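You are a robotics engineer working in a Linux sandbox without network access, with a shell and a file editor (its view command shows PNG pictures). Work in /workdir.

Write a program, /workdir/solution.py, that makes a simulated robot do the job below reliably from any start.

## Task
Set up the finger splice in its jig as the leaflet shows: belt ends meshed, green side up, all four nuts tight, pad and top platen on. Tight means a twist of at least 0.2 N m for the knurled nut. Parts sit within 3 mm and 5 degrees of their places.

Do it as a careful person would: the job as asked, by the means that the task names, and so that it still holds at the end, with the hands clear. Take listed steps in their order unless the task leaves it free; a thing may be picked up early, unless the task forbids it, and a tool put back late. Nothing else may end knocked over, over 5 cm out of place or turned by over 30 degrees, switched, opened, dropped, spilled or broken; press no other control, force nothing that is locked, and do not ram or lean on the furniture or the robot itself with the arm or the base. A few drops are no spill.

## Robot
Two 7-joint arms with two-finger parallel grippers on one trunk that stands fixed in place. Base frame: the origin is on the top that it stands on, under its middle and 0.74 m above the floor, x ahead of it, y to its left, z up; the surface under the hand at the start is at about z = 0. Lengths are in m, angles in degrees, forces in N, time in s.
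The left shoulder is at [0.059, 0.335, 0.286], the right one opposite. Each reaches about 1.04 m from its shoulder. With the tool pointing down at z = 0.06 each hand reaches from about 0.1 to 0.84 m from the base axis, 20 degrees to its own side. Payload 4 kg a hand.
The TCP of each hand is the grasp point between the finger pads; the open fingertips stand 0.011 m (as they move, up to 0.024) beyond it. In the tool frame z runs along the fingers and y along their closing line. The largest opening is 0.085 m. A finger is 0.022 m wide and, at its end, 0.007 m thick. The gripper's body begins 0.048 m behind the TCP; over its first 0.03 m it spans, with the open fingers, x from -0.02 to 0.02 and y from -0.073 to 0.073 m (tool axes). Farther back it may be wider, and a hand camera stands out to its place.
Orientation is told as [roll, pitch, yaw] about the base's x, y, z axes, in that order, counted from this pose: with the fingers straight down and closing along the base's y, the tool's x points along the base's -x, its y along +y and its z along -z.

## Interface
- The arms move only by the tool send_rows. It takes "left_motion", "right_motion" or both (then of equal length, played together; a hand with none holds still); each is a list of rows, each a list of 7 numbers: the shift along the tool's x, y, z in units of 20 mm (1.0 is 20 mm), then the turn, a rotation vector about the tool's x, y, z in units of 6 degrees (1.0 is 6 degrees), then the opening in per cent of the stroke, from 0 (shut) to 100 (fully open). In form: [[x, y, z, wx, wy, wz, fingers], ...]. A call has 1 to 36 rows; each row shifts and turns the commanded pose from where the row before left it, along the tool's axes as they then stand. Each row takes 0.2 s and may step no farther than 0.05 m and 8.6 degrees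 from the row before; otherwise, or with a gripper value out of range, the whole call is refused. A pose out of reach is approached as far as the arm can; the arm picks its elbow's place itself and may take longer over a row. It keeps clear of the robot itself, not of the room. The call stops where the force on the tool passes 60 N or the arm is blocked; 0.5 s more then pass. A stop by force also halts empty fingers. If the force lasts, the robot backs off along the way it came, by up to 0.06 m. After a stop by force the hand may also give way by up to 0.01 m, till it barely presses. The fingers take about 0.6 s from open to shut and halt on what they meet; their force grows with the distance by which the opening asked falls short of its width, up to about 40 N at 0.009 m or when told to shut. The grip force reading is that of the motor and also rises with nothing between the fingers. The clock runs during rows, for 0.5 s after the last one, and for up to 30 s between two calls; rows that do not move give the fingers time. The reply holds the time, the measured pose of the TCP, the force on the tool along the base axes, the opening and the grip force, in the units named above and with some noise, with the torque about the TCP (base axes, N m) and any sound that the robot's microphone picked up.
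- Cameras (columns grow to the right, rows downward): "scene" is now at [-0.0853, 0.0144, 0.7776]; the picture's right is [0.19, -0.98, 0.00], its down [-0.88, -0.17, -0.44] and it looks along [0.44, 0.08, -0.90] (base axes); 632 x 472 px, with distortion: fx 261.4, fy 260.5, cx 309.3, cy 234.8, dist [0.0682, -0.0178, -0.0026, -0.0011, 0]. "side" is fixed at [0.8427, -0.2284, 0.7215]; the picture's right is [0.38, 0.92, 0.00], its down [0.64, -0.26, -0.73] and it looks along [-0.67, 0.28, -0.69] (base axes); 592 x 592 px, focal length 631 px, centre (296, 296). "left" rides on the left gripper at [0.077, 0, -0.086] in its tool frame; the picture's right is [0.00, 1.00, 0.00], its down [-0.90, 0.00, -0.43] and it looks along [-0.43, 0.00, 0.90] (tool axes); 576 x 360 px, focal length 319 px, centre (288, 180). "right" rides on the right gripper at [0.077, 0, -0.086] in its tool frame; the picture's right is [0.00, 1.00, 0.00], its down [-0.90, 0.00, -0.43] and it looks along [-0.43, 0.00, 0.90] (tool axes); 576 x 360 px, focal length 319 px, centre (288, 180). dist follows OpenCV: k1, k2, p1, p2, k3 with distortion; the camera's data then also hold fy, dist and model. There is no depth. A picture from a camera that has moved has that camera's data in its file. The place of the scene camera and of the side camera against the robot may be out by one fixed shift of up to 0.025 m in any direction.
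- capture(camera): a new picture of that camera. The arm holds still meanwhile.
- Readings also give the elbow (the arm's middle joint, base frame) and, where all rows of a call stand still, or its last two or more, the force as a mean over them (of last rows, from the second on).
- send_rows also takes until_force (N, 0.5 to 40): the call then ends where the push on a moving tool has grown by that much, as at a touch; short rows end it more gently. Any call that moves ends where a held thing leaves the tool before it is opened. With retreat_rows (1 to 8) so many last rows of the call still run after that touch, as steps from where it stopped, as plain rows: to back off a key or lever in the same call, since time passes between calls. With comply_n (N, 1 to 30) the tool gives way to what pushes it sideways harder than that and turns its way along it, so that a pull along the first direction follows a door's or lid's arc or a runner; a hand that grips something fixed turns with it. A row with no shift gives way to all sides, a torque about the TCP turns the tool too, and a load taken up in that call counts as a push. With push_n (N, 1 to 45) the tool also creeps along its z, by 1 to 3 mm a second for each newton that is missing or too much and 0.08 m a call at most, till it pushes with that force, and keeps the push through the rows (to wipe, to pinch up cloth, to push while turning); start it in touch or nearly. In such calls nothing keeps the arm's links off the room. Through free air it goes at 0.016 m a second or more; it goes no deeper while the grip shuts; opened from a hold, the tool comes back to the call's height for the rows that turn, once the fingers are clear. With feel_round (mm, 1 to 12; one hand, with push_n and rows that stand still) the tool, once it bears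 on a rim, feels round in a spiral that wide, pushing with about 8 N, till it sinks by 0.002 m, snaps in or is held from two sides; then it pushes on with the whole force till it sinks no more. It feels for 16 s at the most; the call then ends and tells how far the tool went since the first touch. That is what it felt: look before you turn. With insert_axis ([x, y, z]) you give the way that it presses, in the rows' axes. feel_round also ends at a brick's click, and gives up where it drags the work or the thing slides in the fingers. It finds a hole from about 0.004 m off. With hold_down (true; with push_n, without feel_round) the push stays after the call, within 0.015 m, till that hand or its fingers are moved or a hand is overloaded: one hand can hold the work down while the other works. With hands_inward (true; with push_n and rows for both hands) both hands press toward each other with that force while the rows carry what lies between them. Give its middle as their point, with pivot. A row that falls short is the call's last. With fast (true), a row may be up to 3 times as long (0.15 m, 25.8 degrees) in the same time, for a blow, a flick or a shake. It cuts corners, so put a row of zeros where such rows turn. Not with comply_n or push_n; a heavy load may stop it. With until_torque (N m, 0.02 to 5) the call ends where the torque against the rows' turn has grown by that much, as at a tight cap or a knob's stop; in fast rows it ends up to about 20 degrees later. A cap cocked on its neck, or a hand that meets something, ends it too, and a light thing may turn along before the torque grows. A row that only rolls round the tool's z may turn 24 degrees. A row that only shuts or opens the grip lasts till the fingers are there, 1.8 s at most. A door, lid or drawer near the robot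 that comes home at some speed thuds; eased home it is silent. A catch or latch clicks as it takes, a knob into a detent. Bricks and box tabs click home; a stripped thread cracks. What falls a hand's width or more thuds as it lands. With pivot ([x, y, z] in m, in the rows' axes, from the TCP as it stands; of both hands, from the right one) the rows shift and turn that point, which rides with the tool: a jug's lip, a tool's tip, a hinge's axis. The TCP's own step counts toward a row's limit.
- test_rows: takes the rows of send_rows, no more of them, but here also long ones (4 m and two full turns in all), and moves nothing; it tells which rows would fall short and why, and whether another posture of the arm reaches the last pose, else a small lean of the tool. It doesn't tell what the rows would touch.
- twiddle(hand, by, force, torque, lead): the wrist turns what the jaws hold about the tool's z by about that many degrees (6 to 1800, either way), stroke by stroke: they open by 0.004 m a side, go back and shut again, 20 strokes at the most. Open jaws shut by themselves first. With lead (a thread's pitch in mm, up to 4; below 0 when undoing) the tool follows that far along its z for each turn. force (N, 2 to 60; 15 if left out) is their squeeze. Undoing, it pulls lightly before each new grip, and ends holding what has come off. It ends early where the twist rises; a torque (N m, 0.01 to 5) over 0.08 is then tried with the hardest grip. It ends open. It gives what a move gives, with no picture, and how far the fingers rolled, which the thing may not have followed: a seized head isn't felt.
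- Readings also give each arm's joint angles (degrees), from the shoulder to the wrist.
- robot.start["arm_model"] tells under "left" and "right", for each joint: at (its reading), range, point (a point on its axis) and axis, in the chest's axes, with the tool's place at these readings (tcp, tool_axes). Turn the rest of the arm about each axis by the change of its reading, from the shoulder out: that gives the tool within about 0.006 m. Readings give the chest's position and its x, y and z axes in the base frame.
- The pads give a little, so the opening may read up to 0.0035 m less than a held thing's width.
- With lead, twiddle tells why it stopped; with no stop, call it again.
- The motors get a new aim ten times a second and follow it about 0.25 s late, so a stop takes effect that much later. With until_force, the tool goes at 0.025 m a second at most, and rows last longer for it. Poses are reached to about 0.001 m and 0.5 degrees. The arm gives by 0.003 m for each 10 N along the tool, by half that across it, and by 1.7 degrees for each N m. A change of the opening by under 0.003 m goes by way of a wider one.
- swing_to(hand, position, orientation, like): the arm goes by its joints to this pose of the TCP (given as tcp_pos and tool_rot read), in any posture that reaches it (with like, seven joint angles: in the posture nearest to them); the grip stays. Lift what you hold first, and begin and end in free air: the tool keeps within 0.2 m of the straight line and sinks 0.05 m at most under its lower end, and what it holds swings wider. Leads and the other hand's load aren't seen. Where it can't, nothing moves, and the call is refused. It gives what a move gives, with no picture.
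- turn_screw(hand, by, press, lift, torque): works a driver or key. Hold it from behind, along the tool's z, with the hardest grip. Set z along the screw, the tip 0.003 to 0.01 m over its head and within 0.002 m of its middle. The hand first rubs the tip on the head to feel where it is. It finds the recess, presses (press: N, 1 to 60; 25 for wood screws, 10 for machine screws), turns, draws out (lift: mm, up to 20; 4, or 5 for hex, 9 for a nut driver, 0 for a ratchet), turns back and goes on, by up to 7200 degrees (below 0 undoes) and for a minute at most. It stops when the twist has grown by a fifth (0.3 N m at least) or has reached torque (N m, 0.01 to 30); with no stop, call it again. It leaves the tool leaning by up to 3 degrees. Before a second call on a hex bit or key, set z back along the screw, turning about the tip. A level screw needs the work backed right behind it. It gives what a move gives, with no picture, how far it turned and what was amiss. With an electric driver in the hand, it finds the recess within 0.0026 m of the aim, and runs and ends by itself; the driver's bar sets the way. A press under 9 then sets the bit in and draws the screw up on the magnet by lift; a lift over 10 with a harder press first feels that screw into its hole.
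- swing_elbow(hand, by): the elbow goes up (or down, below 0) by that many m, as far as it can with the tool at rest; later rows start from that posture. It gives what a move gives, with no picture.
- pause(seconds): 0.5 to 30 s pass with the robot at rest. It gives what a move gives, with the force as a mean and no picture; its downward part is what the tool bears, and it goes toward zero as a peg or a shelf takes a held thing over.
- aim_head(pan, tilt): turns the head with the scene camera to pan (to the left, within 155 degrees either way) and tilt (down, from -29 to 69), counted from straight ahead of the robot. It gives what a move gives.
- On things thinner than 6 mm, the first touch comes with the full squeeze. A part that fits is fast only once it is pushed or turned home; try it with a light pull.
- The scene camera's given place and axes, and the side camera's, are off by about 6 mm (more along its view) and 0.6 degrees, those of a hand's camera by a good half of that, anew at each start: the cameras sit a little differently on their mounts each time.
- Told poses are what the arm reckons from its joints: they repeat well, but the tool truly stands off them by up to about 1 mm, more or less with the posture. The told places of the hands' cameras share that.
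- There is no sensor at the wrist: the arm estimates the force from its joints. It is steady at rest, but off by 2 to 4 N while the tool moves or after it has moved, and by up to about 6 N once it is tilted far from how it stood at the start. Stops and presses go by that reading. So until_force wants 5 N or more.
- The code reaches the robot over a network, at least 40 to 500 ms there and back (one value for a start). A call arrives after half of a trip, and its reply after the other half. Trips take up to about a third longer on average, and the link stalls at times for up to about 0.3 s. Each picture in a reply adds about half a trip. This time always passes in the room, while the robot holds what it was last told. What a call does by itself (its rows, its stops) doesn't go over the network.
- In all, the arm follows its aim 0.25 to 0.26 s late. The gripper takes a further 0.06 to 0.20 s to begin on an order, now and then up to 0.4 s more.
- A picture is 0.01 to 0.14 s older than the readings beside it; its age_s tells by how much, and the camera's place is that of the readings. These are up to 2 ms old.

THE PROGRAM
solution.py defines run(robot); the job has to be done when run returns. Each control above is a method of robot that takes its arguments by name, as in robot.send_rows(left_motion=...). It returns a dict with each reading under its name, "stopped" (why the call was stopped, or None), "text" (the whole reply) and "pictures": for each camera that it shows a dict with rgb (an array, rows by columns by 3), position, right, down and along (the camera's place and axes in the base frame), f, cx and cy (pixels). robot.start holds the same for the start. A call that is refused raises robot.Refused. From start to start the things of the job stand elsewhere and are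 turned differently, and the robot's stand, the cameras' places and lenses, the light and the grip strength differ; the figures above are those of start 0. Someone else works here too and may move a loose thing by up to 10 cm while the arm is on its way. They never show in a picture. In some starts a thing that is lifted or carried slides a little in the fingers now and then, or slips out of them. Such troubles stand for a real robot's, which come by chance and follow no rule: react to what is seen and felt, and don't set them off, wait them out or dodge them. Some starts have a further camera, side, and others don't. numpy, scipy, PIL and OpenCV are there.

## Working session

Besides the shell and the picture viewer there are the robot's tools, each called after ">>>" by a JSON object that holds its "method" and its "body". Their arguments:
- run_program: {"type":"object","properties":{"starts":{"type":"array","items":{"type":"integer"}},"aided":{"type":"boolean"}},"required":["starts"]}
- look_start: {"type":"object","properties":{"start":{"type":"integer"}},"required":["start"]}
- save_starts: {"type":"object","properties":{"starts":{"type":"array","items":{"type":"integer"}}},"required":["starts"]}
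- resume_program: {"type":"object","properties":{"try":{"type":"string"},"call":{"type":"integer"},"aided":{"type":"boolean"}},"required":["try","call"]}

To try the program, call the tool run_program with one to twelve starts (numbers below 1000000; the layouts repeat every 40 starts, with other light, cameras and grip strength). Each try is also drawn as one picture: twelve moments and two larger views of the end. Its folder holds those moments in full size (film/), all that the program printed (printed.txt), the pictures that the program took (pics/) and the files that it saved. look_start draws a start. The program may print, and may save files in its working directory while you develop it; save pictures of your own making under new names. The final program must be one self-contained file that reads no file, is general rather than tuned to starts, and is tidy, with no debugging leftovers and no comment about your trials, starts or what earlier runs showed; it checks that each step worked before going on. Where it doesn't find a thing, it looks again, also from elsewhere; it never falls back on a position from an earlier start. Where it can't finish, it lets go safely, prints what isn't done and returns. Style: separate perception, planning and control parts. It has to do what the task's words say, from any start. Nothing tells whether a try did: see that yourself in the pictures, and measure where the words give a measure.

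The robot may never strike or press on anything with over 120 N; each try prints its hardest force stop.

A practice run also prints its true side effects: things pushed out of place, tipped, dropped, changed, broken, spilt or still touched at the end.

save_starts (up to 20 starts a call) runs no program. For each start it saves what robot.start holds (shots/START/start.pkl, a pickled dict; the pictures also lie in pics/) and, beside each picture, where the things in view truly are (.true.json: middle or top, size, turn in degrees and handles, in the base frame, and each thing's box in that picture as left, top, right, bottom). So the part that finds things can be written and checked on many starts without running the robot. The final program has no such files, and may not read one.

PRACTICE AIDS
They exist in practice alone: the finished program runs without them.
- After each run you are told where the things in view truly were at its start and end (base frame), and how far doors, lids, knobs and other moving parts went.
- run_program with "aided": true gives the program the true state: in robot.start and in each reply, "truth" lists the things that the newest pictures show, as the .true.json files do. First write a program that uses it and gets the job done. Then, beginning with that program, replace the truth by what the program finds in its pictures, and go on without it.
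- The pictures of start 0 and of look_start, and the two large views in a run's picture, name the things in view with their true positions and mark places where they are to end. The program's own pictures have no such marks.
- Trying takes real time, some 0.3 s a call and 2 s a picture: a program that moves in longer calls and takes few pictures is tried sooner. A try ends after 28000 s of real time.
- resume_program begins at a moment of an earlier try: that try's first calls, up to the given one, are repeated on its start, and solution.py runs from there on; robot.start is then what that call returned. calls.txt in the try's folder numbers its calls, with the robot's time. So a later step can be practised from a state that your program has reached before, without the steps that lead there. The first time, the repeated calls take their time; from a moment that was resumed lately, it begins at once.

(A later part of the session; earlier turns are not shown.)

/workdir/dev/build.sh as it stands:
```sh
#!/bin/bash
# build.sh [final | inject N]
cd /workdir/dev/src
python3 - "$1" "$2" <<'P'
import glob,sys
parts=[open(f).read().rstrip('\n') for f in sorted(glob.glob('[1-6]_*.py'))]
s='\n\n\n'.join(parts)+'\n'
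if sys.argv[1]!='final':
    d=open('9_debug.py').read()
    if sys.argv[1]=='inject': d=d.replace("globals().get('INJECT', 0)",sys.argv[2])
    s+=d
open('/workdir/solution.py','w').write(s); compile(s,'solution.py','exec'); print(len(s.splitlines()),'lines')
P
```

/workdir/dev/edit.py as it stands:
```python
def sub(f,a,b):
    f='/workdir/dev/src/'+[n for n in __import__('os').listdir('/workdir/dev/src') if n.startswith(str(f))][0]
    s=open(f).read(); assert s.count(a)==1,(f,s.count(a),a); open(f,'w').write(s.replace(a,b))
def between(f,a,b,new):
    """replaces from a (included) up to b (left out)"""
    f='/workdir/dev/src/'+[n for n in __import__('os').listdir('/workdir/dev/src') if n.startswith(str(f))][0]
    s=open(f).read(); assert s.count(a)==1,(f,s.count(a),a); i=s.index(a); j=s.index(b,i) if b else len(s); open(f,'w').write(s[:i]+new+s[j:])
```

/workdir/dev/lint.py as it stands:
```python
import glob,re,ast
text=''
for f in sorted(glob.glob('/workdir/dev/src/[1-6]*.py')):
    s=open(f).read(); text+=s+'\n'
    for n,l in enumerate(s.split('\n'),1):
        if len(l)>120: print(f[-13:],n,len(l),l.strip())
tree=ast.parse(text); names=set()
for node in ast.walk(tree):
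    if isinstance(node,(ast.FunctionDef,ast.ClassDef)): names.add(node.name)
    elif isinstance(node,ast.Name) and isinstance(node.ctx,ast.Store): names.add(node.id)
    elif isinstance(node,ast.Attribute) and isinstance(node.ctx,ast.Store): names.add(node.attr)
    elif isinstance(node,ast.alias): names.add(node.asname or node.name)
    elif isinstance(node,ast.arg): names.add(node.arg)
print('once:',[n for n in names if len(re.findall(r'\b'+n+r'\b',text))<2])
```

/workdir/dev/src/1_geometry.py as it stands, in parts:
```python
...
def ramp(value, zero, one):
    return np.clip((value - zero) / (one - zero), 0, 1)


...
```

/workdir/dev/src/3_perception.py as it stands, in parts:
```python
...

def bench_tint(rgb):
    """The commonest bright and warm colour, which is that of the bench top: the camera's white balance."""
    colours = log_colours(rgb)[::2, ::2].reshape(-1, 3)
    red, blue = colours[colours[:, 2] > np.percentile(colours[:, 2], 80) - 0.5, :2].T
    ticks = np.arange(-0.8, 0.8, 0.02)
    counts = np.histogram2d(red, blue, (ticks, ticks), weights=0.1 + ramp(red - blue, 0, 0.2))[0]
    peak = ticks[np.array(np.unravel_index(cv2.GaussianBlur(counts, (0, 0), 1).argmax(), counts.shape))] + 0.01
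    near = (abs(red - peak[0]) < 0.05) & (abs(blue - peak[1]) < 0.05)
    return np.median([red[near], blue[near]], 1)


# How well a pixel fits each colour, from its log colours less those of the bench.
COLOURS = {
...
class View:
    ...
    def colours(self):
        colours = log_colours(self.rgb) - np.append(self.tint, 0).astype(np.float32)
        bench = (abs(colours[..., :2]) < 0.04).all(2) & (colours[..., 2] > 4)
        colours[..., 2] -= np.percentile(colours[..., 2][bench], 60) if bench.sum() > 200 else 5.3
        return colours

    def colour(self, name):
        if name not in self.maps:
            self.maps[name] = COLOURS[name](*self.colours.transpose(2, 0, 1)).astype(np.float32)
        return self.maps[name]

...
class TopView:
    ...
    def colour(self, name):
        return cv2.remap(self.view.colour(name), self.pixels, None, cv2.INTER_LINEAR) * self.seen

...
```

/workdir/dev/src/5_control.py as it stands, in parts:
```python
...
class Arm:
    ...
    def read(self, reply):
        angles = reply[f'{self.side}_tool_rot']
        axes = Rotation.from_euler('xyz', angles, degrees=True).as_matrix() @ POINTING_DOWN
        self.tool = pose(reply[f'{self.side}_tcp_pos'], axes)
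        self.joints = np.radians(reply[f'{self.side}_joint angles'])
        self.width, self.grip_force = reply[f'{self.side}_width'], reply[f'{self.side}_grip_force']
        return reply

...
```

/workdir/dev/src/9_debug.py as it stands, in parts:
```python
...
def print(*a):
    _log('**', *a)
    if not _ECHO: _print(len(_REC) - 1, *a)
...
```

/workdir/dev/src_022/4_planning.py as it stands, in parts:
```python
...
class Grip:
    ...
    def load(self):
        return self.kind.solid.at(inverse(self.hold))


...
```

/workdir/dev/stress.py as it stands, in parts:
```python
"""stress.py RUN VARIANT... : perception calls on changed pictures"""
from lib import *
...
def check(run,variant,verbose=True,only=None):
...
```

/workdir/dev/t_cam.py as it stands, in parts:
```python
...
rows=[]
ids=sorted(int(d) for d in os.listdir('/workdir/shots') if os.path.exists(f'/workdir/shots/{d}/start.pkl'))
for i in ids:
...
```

```bash
cd /workdir/dev; sed -n 283,430p src/3_perception.py
```

```text
    nudges = np.array(list(itertools.product((0, 10, -10), (0, 12, -12), (0, 4, -4))))
    results = [best(angles + nudges, 1)[0] for _, angles, _ in best(turns, 12)]
    least = max(0.4, 0.8 * max(score for score, _, _ in results))
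    return [frame for score, _, frame in results if score > least]


def bare_bench(view, points, cover):
    """For each point, whether the view shows bare bench there."""
    return view.shows(points, cover) & (view.sample('bench', points) > 0.5)


def edge_points(outline, z_of, spacing):
    """Rows of point, outward direction and tangent along a closed outline.

    z_of(middle, outward) gives an edge's height, or None to leave it out.
    """
    rows = []
    for start, end in zip(outline, np.roll(outline, -1, 0)):
        length = norm(end - start)
        along = (end - start) / length
        outward = np.array([along[1], -along[0]])
        z = z_of((start + end) / 2, outward)
        margin = min(2.5 * MM / length, 0.5)
        if z is not None:
            rows += [(*(start + (end - start) * k), z, *outward, 0, *along, 0)
                     for k in np.linspace(margin, 1 - margin, max(1, int(length / spacing)))]
    return np.reshape(rows, (-1, 9))


def flat_edges(kind, eye):
    """A flat part's outline, and the rims of its holes where they face the eye."""
    facing = np.sign(eye[2] - kind.middle[2])
    near, far = (kind.height, kind.waist) if facing > 0 else (kind.waist, kind.height)
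    rows = edge_points(kind.outline, lambda *_: near, 3 * MM)
    front = ((eye - rows[:, :3]) * rows[:, 3:6]).sum(1) > 0
    rows[:, 5] = np.where(front, -facing, facing)
    if kind.sides_alike:
        rows[front, 2] = far
    if abs(eye[2]) > 0.4 * norm(eye[:2]):
        rims = [edge_points(circle(kind.bore / 2, 20)[::-1] + (x, 0), lambda *_: near, 1) for x in kind.holes]
        rows = np.vstack([rows, *rims])
    return rows[~KNOB.grown(2 * MM).hide(eye, rows[:, :3])] if kind is TOP_PLATEN else rows


def nut_edges(eye):
    """A nut's outline, and the rim of its bore where that faces the eye."""
    outward = np.column_stack([circle(1, 24), np.zeros(24)])
    around = np.cross(UP, outward)
    groups = []
    for (radius, low, high), other in itertools.permutations((NUT_HUB, NUT_HEAD)):
        facing = outward @ eye > radius
        rows = [np.hstack([radius * outward + z * UP, outward + end * UP, around])[facing != (end * (eye[2] - z) > 0)]
                for z, end in ((low, -1), (high, 1))]
        if norm(eye[:2]) > 0.7 * abs(eye[2]):
            angles = np.arctan2(eye[1], eye[0]) + np.arccos(radius / norm(eye[:2])) * np.array(SIGNS)
            rows += [(radius * np.cos(a), radius * np.sin(a), z, np.cos(a), np.sin(a), 0, *UP)
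                     for a in angles for z in np.arange(low + 2 * MM, high - 1 * MM, 2 * MM)]
        rows = np.vstack(rows)
        other = Boxes.post(0, 0, other[0], other[2] - other[1]).at(pose(other[1] * UP))
        groups.append(rows[~other.hide(eye, 2 * rows[:, :3] - eye)])
    for z, end, bore in ((0, -1, 7.2 * MM), (NUT.height, 1, NUT.bore)):
        if end * (eye[2] - z) > 0.4 * norm(eye[:2]):
            groups.append(np.hstack([bore / 2 * outward + z * UP, -outward, around]))
    return np.vstack(groups)


def part_edges(kind):
    """The edges of a part that an eye (in its frame) sees well, by the colour on their inner side."""
    def edges(eye):
        if kind not in NUTS:
            return {kind.colour: flat_edges(kind, eye)}
        rest = nut_at_rest(kind)
        rows = nut_edges(apply(inverse(rest), eye)).reshape(-1, 3, 3) @ rest[:3, :3].T
        rows[:, 0] += rest[:3, 3]
        return {kind.colour: rows.reshape(-1, 9)}
    return edges


def jig_edges(eye):
    """The far top edges of the jig's base, and the top edges of its beds."""
    base = edge_points(rectangle(300.2, 109.9), lambda middle, outward:
                       9.25 * MM if (eye[:2] - middle) @ outward < 0 else None, 4 * MM)
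    beds = np.vstack([edge_points(rectangle(51.8, 89.9) + (78.1 * MM * s, 0), lambda *_: 20 * MM, 2.5 * MM)
                      for s in SIGNS])
    base = base[~(JIG_BEDS + JIG_FITTINGS).grown(1.5 * MM).hide(eye, base[:, :3])]
    beds = beds[~JIG_FITTINGS.grown(1 * MM).hide(eye, beds[:, :3])]
    return {'dark': base, 'metal': beds}


def measure_edges(view, frame, rows, colour, reach):
    """Looks along each edge point's normal in the picture. Gives the pixel found, the normal, the contrast."""
    points, outward = apply(frame, rows[:, :3]), rows[:, 3:6] @ frame[:3, :3].T
    pixels = view.project(points)
    along = view.project(points + 1e-4 * rows[:, 6:] @ frame[:3, :3].T) - pixels
    along /= norm(along, axis=1)[:, None] + 1e-12
    normal = along[:, ::-1] * (1, -1)
    normal *= np.sign(((view.project(points + 1e-4 * outward) - pixels) * normal).sum(1))[:, None]
    offsets = np.arange(-reach - 3, reach + 3.01, 0.5)
    places = (pixels[:, None] + offsets[:, None] * normal[:, None]
              + np.array([-1, 0, 1])[:, None, None, None] * along[:, None])

    def profile(image):
        return map_coordinates(image, (places[..., 1], places[..., 0]), float, 1, 'nearest').mean(0)

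    layers = [view.greenness] if colour == 'green' else view.rgb.transpose(2, 0, 1)
    channels = np.dstack([profile(layer) for layer in layers])
    slope = 2 * norm(gaussian_filter1d(channels, 1.5, 1, 1), axis=2)
    own = profile(view.colour(colour))
    inner, outer = np.roll(own, 5, 1), np.roll(own, -5, 1)
    strength = slope * (0.1 + inner) * (1.4 - outer) * np.exp(-0.5 * (offsets / (1.5 * reach)) ** 2)
    peak = (slope >= np.roll(slope, 1, 1)) & (slope > np.roll(slope, -1, 1)) & (abs(offsets) <= reach)
    index, k = np.arange(len(rows)), (strength * peak).argmax(1).clip(1, len(offsets) - 2)
    before, at, after = (slope[index, k + d] for d in (-1, 0, 1))
    offset = offsets[k] + 0.25 * (before - after) / np.minimum(before - 2 * at + after, -1e-6)
    contrast = at * peak[index, k] * (inner[index, k] > 0.2)
    return pixels + offset[:, None] * normal, normal, contrast


@dataclass
class Fit:
    pose: np.ndarray
    share: float                    # of the edge points in view that lie on an edge of the picture
    count: int

    @property
    def good(self):
        return self.share > 0.6 and self.count >= 15

    @property
    def score(self):
        """The number of edge points that were found, less that of those that were not."""
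        return self.count * (2 - 1 / self.share) if self.good else 0.0


NO_FIT = Fit(pose(), 0.0, 0)


def fit_edges(view, edges, expected, spread, cover=None, start=None, reach=8):
    """Moves a model until its edges lie on those of the picture.

    spread holds how far it may be from the expected pose: along and about the axes of that pose.
    """
    spread = np.array(spread)
    values = np.zeros(6)
    if start is not None:
        offset = inverse(expected) @ start
        values = np.append(offset[:3, 3], turn_vector(offset[:3, :3]))
    for radius in (reach, 0.6 * reach, 3, 2):
```

```bash
cd /workdir/dev; ls /workdir/runs | tail -40; python3 - <<'E'
import cv2,numpy as np,glob
ims=[]
for s,c in(('21','right'),('1037','left'),('10','left'),('30','left')):
    f=glob.glob(f'/workdir/shots/{s}/pics/*{c}.png')[0]; ims.append(cv2.imread(f))
cv2.imwrite('/tmp/a.png',np.vstack([np.hstack(ims[:2]),np.hstack(ims[2:])]))
E
```

```text
014_start25
014_start7
015_start13
016_start21
017_start1
018_start2
019_start25
020_start12
021_start10
021_start14
021_start16
021_start17
021_start2
021_start22
021_start24
021_start28
021_start3
021_start6
022_start11
022_start15
022_start18
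022_start23
022_start27
022_start30
022_start31
022_start34
022_start36
022_start37
022_start38
022_start39
027_start11
028_start11
029_start36
030_start11
031_start11
032_start11
033_start11
034_start36
035_start36
036_start11
```

View /tmp/a.png

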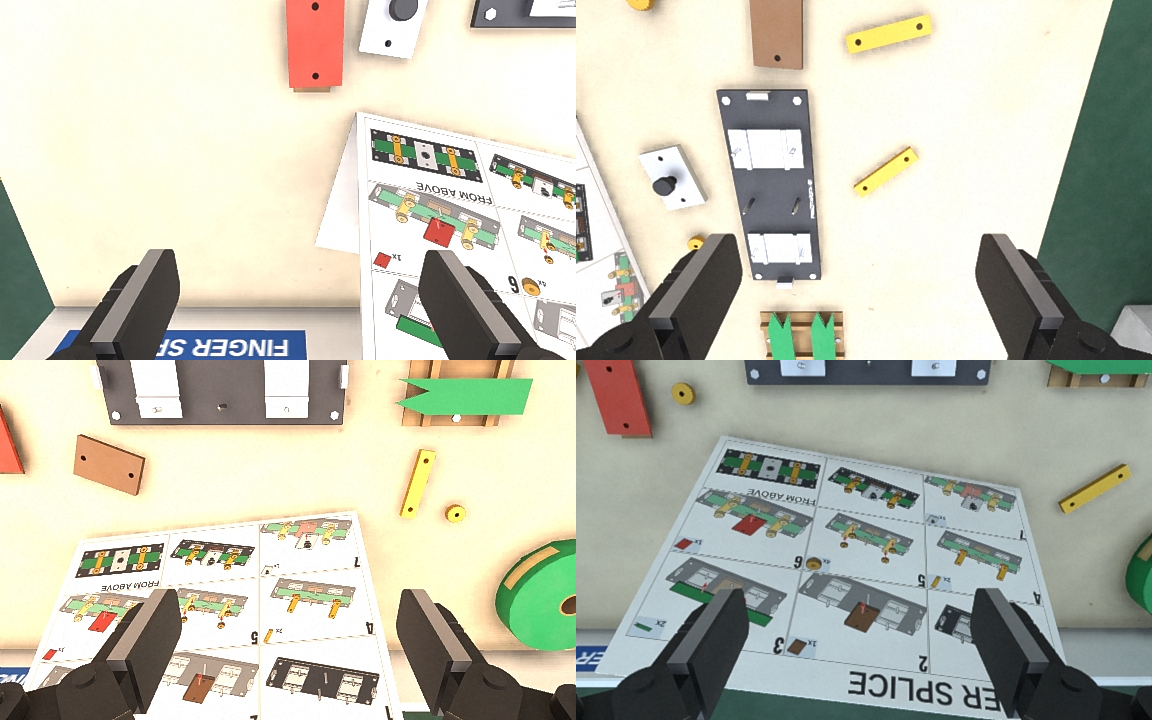

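```bash
cd /workdir/dev; python3 - <<'E'
import re
s=open('stress.py').read()
s=re.sub(r"VAR=dict\(.*\n","VAR=dict(same=(None,0,0,0,0),hot=(280,.08,-.16,0,0),hotter=(300,.08,-.2,0,0),dark=(140,0,0,0,0),red=(200,.32,-.26,0,0),redhot=(240,.2,-.26,0,0),blue=(215,-.04,-.05,0,0),bluehot=(250,-.02,-.07,0,0),green=(200,-.08,-.3,0,0),pink=(200,.22,-.03,0,0),blur=(None,0,0,1.0,0),grain=(None,0,0,0,5))\n",s)
open('stress.py','w').write(s)
E
(timeout 280 python3 - 022_start30 hot hotter redhot < stress.py > /tmp/s1.txt 2>&1 &  timeout 280 python3 - 022_start38 blue bluehot hot < stress.py > /tmp/s2.txt 2>&1; wait); cat /tmp/s1.txt /tmp/s2.txt
python3 - <<'E'
from edit import *
sub(3,'''        bench = (abs(colours[..., :2]) < 0.04).all(2) & (colours[..., 2] > 4)
''','''        colours[..., 1] += 0.1 * ramp(cv2.blur(self.rgb[..., 2], (3, 3)).astype(np.float32), 247, 253)    # burnt out
        bench = (abs(colours[..., :2]) < 0.04).all(2) & (colours[..., 2] > 4)
''')
E
./build.sh
(timeout 280 python3 - 022_start30 hot hotter redhot < stress.py > /tmp/s1.txt 2>&1 &  timeout 280 python3 - 022_start38 blue bluehot hot < stress.py > /tmp/s2.txt 2>&1; wait); cat /tmp/s1.txt /tmp/s2.txt
```

```text
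022_start30 hot bare 0 0 fit_jig 0.21/1.31@228 exact 0.07/0.33@63 fit_held 0.05/0.99@387 best_fit 0.04/0.11@233 | BAD 25 7:find_jig 10:find_jig 10:fit_jig(0.40) 13:fit_jig(0.42) 16:fit_jig(0.41) 19:fit_jig(0.26) 151:fit_jig(0.33) 154:fit_jig(0.39) 161:fit_jig(0.33) 178:fit_jig(0.53) 181:fit_jig(0.56) 189:fit_jig(0.29) 195:fit_jig(0.33) 216:fit_jig(0.52) 223:fit_jig(0.08) 225:fit_jig(0.08) 233:fit_jig(0.46) 236:fit_jig(0.45) 242:fit_jig(0.33) 244:fit_jig(0.08) 270:fit_jig(0.00) 276:fit_jig(0.48)
022_start30 hotter bare 0 0 fit_jig 0.21/1.31@228 exact 0.06/0.54@63 fit_held 0.07/0.55@68 best_fit 0.06/0.16@233 | BAD 35 7:find_jig 10:find_jig 10:fit_jig(0.38) 13:fit_jig(0.41) 16:fit_jig(0.39) 19:fit_jig(0.26) 136:note-clamp 151:fit_jig(0.33) 154:fit_jig(0.30) 161:fit_jig(0.32) 178:fit_jig(0.53) 181:fit_jig(0.56) 189:fit_jig(0.29) 192:fit_jig(0.51) 195:fit_jig(0.33) 216:fit_jig(0.51) 223:fit_jig(0.53) 225:fit_jig(0.00) 233:fit_jig(0.44) 236:fit_jig(0.42) 238:fit_jig(0.59) 242:fit_jig(0.28)
022_start30 redhot bare 0 0 fit_jig 0.03/0.20@71 exact 0.02/0.30@63 fit_held 0.05/2.08@68 best_fit 0.04/0.09@233 | BAD 4 34:note-nut(far) 136:note-clamp 253:note-nut 287:note-nut
022_start38 blue bare 56 56 fit_jig 0.01/0.21@26 exact 0.01/0.15@66 fit_held 0.02/4.27@309 best_fit 0.01/0.05@349 | BAD 5 12:find_jig 12:fit_jig(0.44) 35:fit_jig(0.34) 244:fit_jig(0.56) 399:note-top p
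022_start38 bluehot bare 56 56 exact 0.02/0.17@66 fit_held 0.02/4.38@309 fit_jig 0.03/0.27@225 best_fit 0.00/0.04@349 | BAD 28 9:find_jig 12:find_jig 12:fit_jig(0.41) 15:fit_jig(0.34) 18:fit_jig(0.56) 21:fit_jig(0.48) 26:find_jig 26:fit_jig(0.42) 29:fit_jig(0.48) 32:fit_jig(0.45) 35:fit_jig(0.31) 35:note-top p(far) 53:fit_jig(0.29) 55:fit_jig(0.27) 59:fit_jig(0.31) 74:fit_jig(0.46) 77:fit_jig(0.46) 87:fit_jig(0.32) 103:fit_jig(0.52) 106:fit_jig(0.53) 115:fit_jig(0.39) 131:fit_jig(0.41)
022_start38 hot bare 56 46 fit_jig 0.08/0.33@26 fit_held 0.05/3.43@312 exact 0.03/0.73@66 best_fit 0.06/0.14@244 | BAD 47 9:find_jig 12:find_jig 12:fit_jig(0.34) 15:fit_jig(0.22) 18:fit_jig(0.28) 21:fit_jig(0.26) 35:note-top p(far) 41:note-lower 45:exact(lower) 50:fit_held(0.03) 53:fit_jig(0.26) 55:fit_jig(0.19) 59:fit_jig(0.28) 74:fit_jig(0.31) 77:fit_jig(0.29) 87:fit_jig(0.26) 103:fit_jig(0.37) 106:fit_jig(0.37) 115:fit_jig(0.30) 118:note-clamp 131:fit_jig(0.16) 133:fit_jig(0.15)
2377 lines
022_start30 hot bare 0 0 fit_jig 0.11/0.57@236 exact 0.07/0.33@63 fit_held 0.05/0.99@387 best_fit 0.04/0.11@233 | BAD 6 195:fit_jig(0.60) 223:fit_jig(0.34) 225:fit_jig(0.13) 244:fit_jig(0.47) 270:fit_jig(0.17) 329:fit_jig(0.25)
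022_start30 hotter bare 0 0 fit_jig 0.15/1.33@228 exact 0.06/0.54@63 fit_held 0.07/0.55@68 best_fit 0.06/0.16@233 | BAD 8 7:find_jig 136:note-clamp 195:fit_jig(0.60) 225:fit_jig(0.14) 253:note-nut 287:note-nut 329:fit_jig(0.58) 387:fit_held(0.44)
022_start30 redhot bare 0 0 fit_jig 0.03/0.20@71 exact 0.02/0.30@63 fit_held 0.05/2.08@68 best_fit 0.04/0.09@233 | BAD 4 34:note-nut(far) 136:note-clamp 253:note-nut 287:note-nut
022_start38 blue bare 56 56 fit_jig 0.00/0.07@12 exact 0.01/0.15@66 fit_held 0.02/4.27@309 best_fit 0.01/0.05@349 | BAD 0 
022_start38 bluehot bare 56 56 fit_jig 0.03/0.24@12 exact 0.01/0.17@66 fit_held 0.02/4.38@309 best_fit 0.00/0.04@349 | BAD 0 
022_start38 hot bare 56 42 fit_jig 0.12/0.59@133 exact 0.03/0.73@66 fit_held 0.06/3.43@312 best_fit 0.06/0.14@244 | BAD 38 12:find_jig 15:fit_jig(0.67) 18:fit_jig(0.65) 21:fit_jig(0.64) 35:note-top p(far) 41:note-lower 45:exact(lower) 50:fit_held(0.03) 53:fit_held(0.04) 55:fit_held(0.01) 59:lies(lower) 74:fit_jig(0.55) 77:fit_jig(0.57) 118:note-clamp 141:note-clamp 153:fit_jig(0.40) 156:fit_jig(0.45) 160:fit_jig(0.48) 163:note-nut 178:fit_jig(0.51) 181:fit_jig(0.30) 187:fit_jig(0.18)
```

```bash
cd /workdir/dev; python3 - <<'E'
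import sys; sys.argv=['x']
exec(open('stress.py').read())
ims=[]
for n in(12,45,141,187):
    check('022_start38','hot',only=[n]); A,got,res=check.last
    v=[a for a in A if isinstance(a,View)][0]
    print(n,v.tint,np.percentile(v.rgb.reshape(-1,3),[50,75],axis=0))
    m=np.dstack([v.colour('metal'),v.colour('dark')*.6+v.colour('yellow'),v.colour('brown')+v.colour('yellow')])
    ims.append(np.hstack([v.rgb[:,:,::-1],(np.clip(m,0,1)*255).astype(np.uint8)]))
cv2.imwrite('/tmp/a.png',np.vstack(ims))
E
```

```text
022_start38 hot bare 0 0 fit_jig 0.49/0.49@12 | BAD 1 12:find_jig
12 [ 0. -0.] [[255. 255. 240.]
 [255. 255. 255.]]
022_start38 hot bare 0 0  | BAD 1 45:exact(lower)
45 [ 0. -0.] [[253. 232. 198.]
 [255. 251. 213.]]
022_start38 hot bare 0 0  | BAD 1 141:note-clamp
141 [ 0. -0.] [[255. 251. 213.]
 [255. 255. 238.]]
022_start38 hot bare 0 0 best_fit 0.08/0.08@187 | BAD 1 187:fit_jig(0.18)
187 [ 0. -0.] [[254. 231. 198.]
 [255. 251. 215.]]
```

View /tmp/a.png

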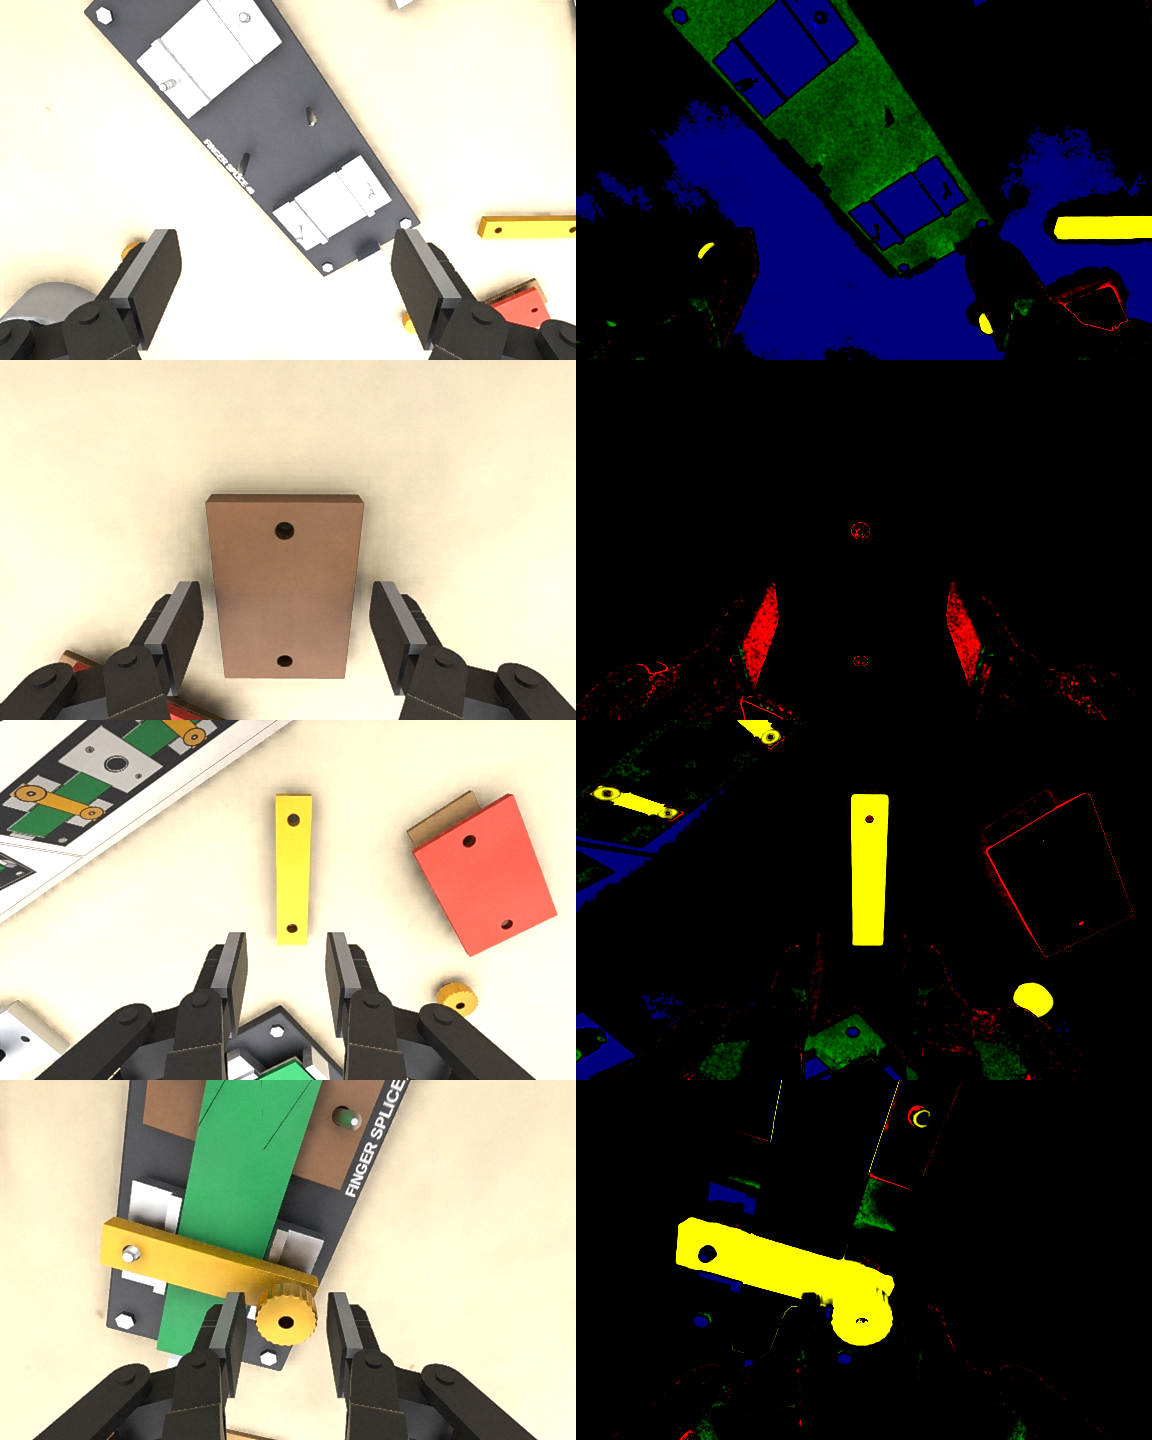

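```bash
cd /workdir/dev; python3 - <<'E'
from edit import *
sub(3,'''    red, blue = colours[colours[:, 2] > np.percentile(colours[:, 2], 80) - 0.5, :2].T
''','''    bright = colours[:, 2] > np.percentile(colours[:, 2], 80) - 0.5
    red, blue = colours[bright & (colours[:, 1] + colours[:, 2] < np.log(228)), :2].T
''')
sub(3,'''"""The commonest bright and warm colour, which is that of the bench top: the camera's white balance."""''','''"""The camera's white balance: the commonest warm colour that is bright but not burnt out, the bench top's."""''')
E
./build.sh; python3 - <<'E'
from lib import *
import glob
G={}
exec(open('src_022/1_geometry.py').read(),G)
src=open('src/3_perception.py').read()
old=src[src.index('def bench_tint'):src.index('# How well a pixel')].replace("bright & (colours[:, 1] + colours[:, 2] < np.log(228))","bright").replace('bench_tint','old_tint')
exec(old)
for d in sorted(glob.glob('/workdir/shots/*')):
    s=pickle.load(open(d+'/start.pkl','rb'))
    for cam in('scene','left','right'):
        im=np.asarray(s['pictures'][cam]['rgb']); t=bench_tint(im); o=old_tint(im)
        if abs(t-o).max()>.008: print(d[-4:],cam,o.round(2),t.round(2))
E
(timeout 400 python3 - 022_start30 hot hotter  < stress.py > /tmp/s1.txt 2>&1 &  timeout 400 python3 - 022_start38 hot hotter bluehot < stress.py > /tmp/s2.txt 2>&1; wait); cat /tmp/s1.txt /tmp/s2.txt
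```

```text
2378 lines
1037 left [ 0.   -0.08] [ 0.05 -0.11]
s/21 scene [ 0.  -0.1] [ 0.01 -0.13]
s/21 right [ 0.  -0.1] [ 0.01 -0.13]
022_start30 hot bare 0 0 fit_jig 0.09/0.48@223 exact 0.04/0.33@63 fit_held 0.05/1.07@387 best_fit 0.04/0.11@233 | BAD 0 
022_start30 hotter bare 0 0 fit_jig 0.13/1.00@329 exact 0.04/0.54@63 fit_held 0.07/0.55@68 best_fit 0.05/0.15@233 | BAD 1 387:fit_held(0.44)
022_start38 hot bare 56 32 fit_jig 0.08/0.73@12 exact 0.03/0.73@66 fit_held 0.04/2.66@312 best_fit 0.05/0.13@244 | BAD 0 
022_start38 hotter bare 56 6 fit_jig 0.10/0.84@12 exact 0.03/0.95@66 fit_held 0.07/1.88@312 best_fit 0.08/0.19@244 | BAD 2 12:find_jig 35:fit_jig(0.78)
022_start38 bluehot bare 56 56 fit_jig 0.03/0.24@12 exact 0.01/0.17@66 fit_held 0.02/4.38@309 best_fit 0.00/0.04@349 | BAD 0 
```

```bash
cd /workdir/dev; ./build.sh; python3 - < lint.py; rm -rf src_037; cp -r src src_037; tail -n 125 /workdir/solution.py | head -20
```

```text
2378 lines
once: ['__add__']
    try:
        job.do()
        print('The splice is set up.')
    except (Trouble, GivingUp, robot.Refused) as reason:
        job.let_go()
        print(f'Stopped, as {reason}. Not done: {", ".join(job.undone()) or "parking the arms"}.')


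# ---- development only -------------------------------------------------------------------------------
import pickle as _pickle, time as _time, traceback as _tb, functools as _ft
np.set_printoptions(precision=1, suppress=True, linewidth=220)
_LIMIT = 3500
_REC, _T0, _NOW, _DEPTH = [], _time.time(), [0.0], [0]
def _show(T):
    return np.r_[T[:3, 3] * 1000, turn_vector(T[:3, :3] @ turn(-UP * yaw_of(T)))[:2] / DEG, yaw_of(T) / DEG]
_LINES, _print = [], print
def _log(*a):
    text = ' '.join(map(str, (f'{len(_REC) - 1:3d} {_NOW[0]:5.0f}', ' ' * _DEPTH[0], *a))); _LINES.append(text)
    if _ECHO: _print(text)
_ECHO = globals().get('ECHO', False)
```

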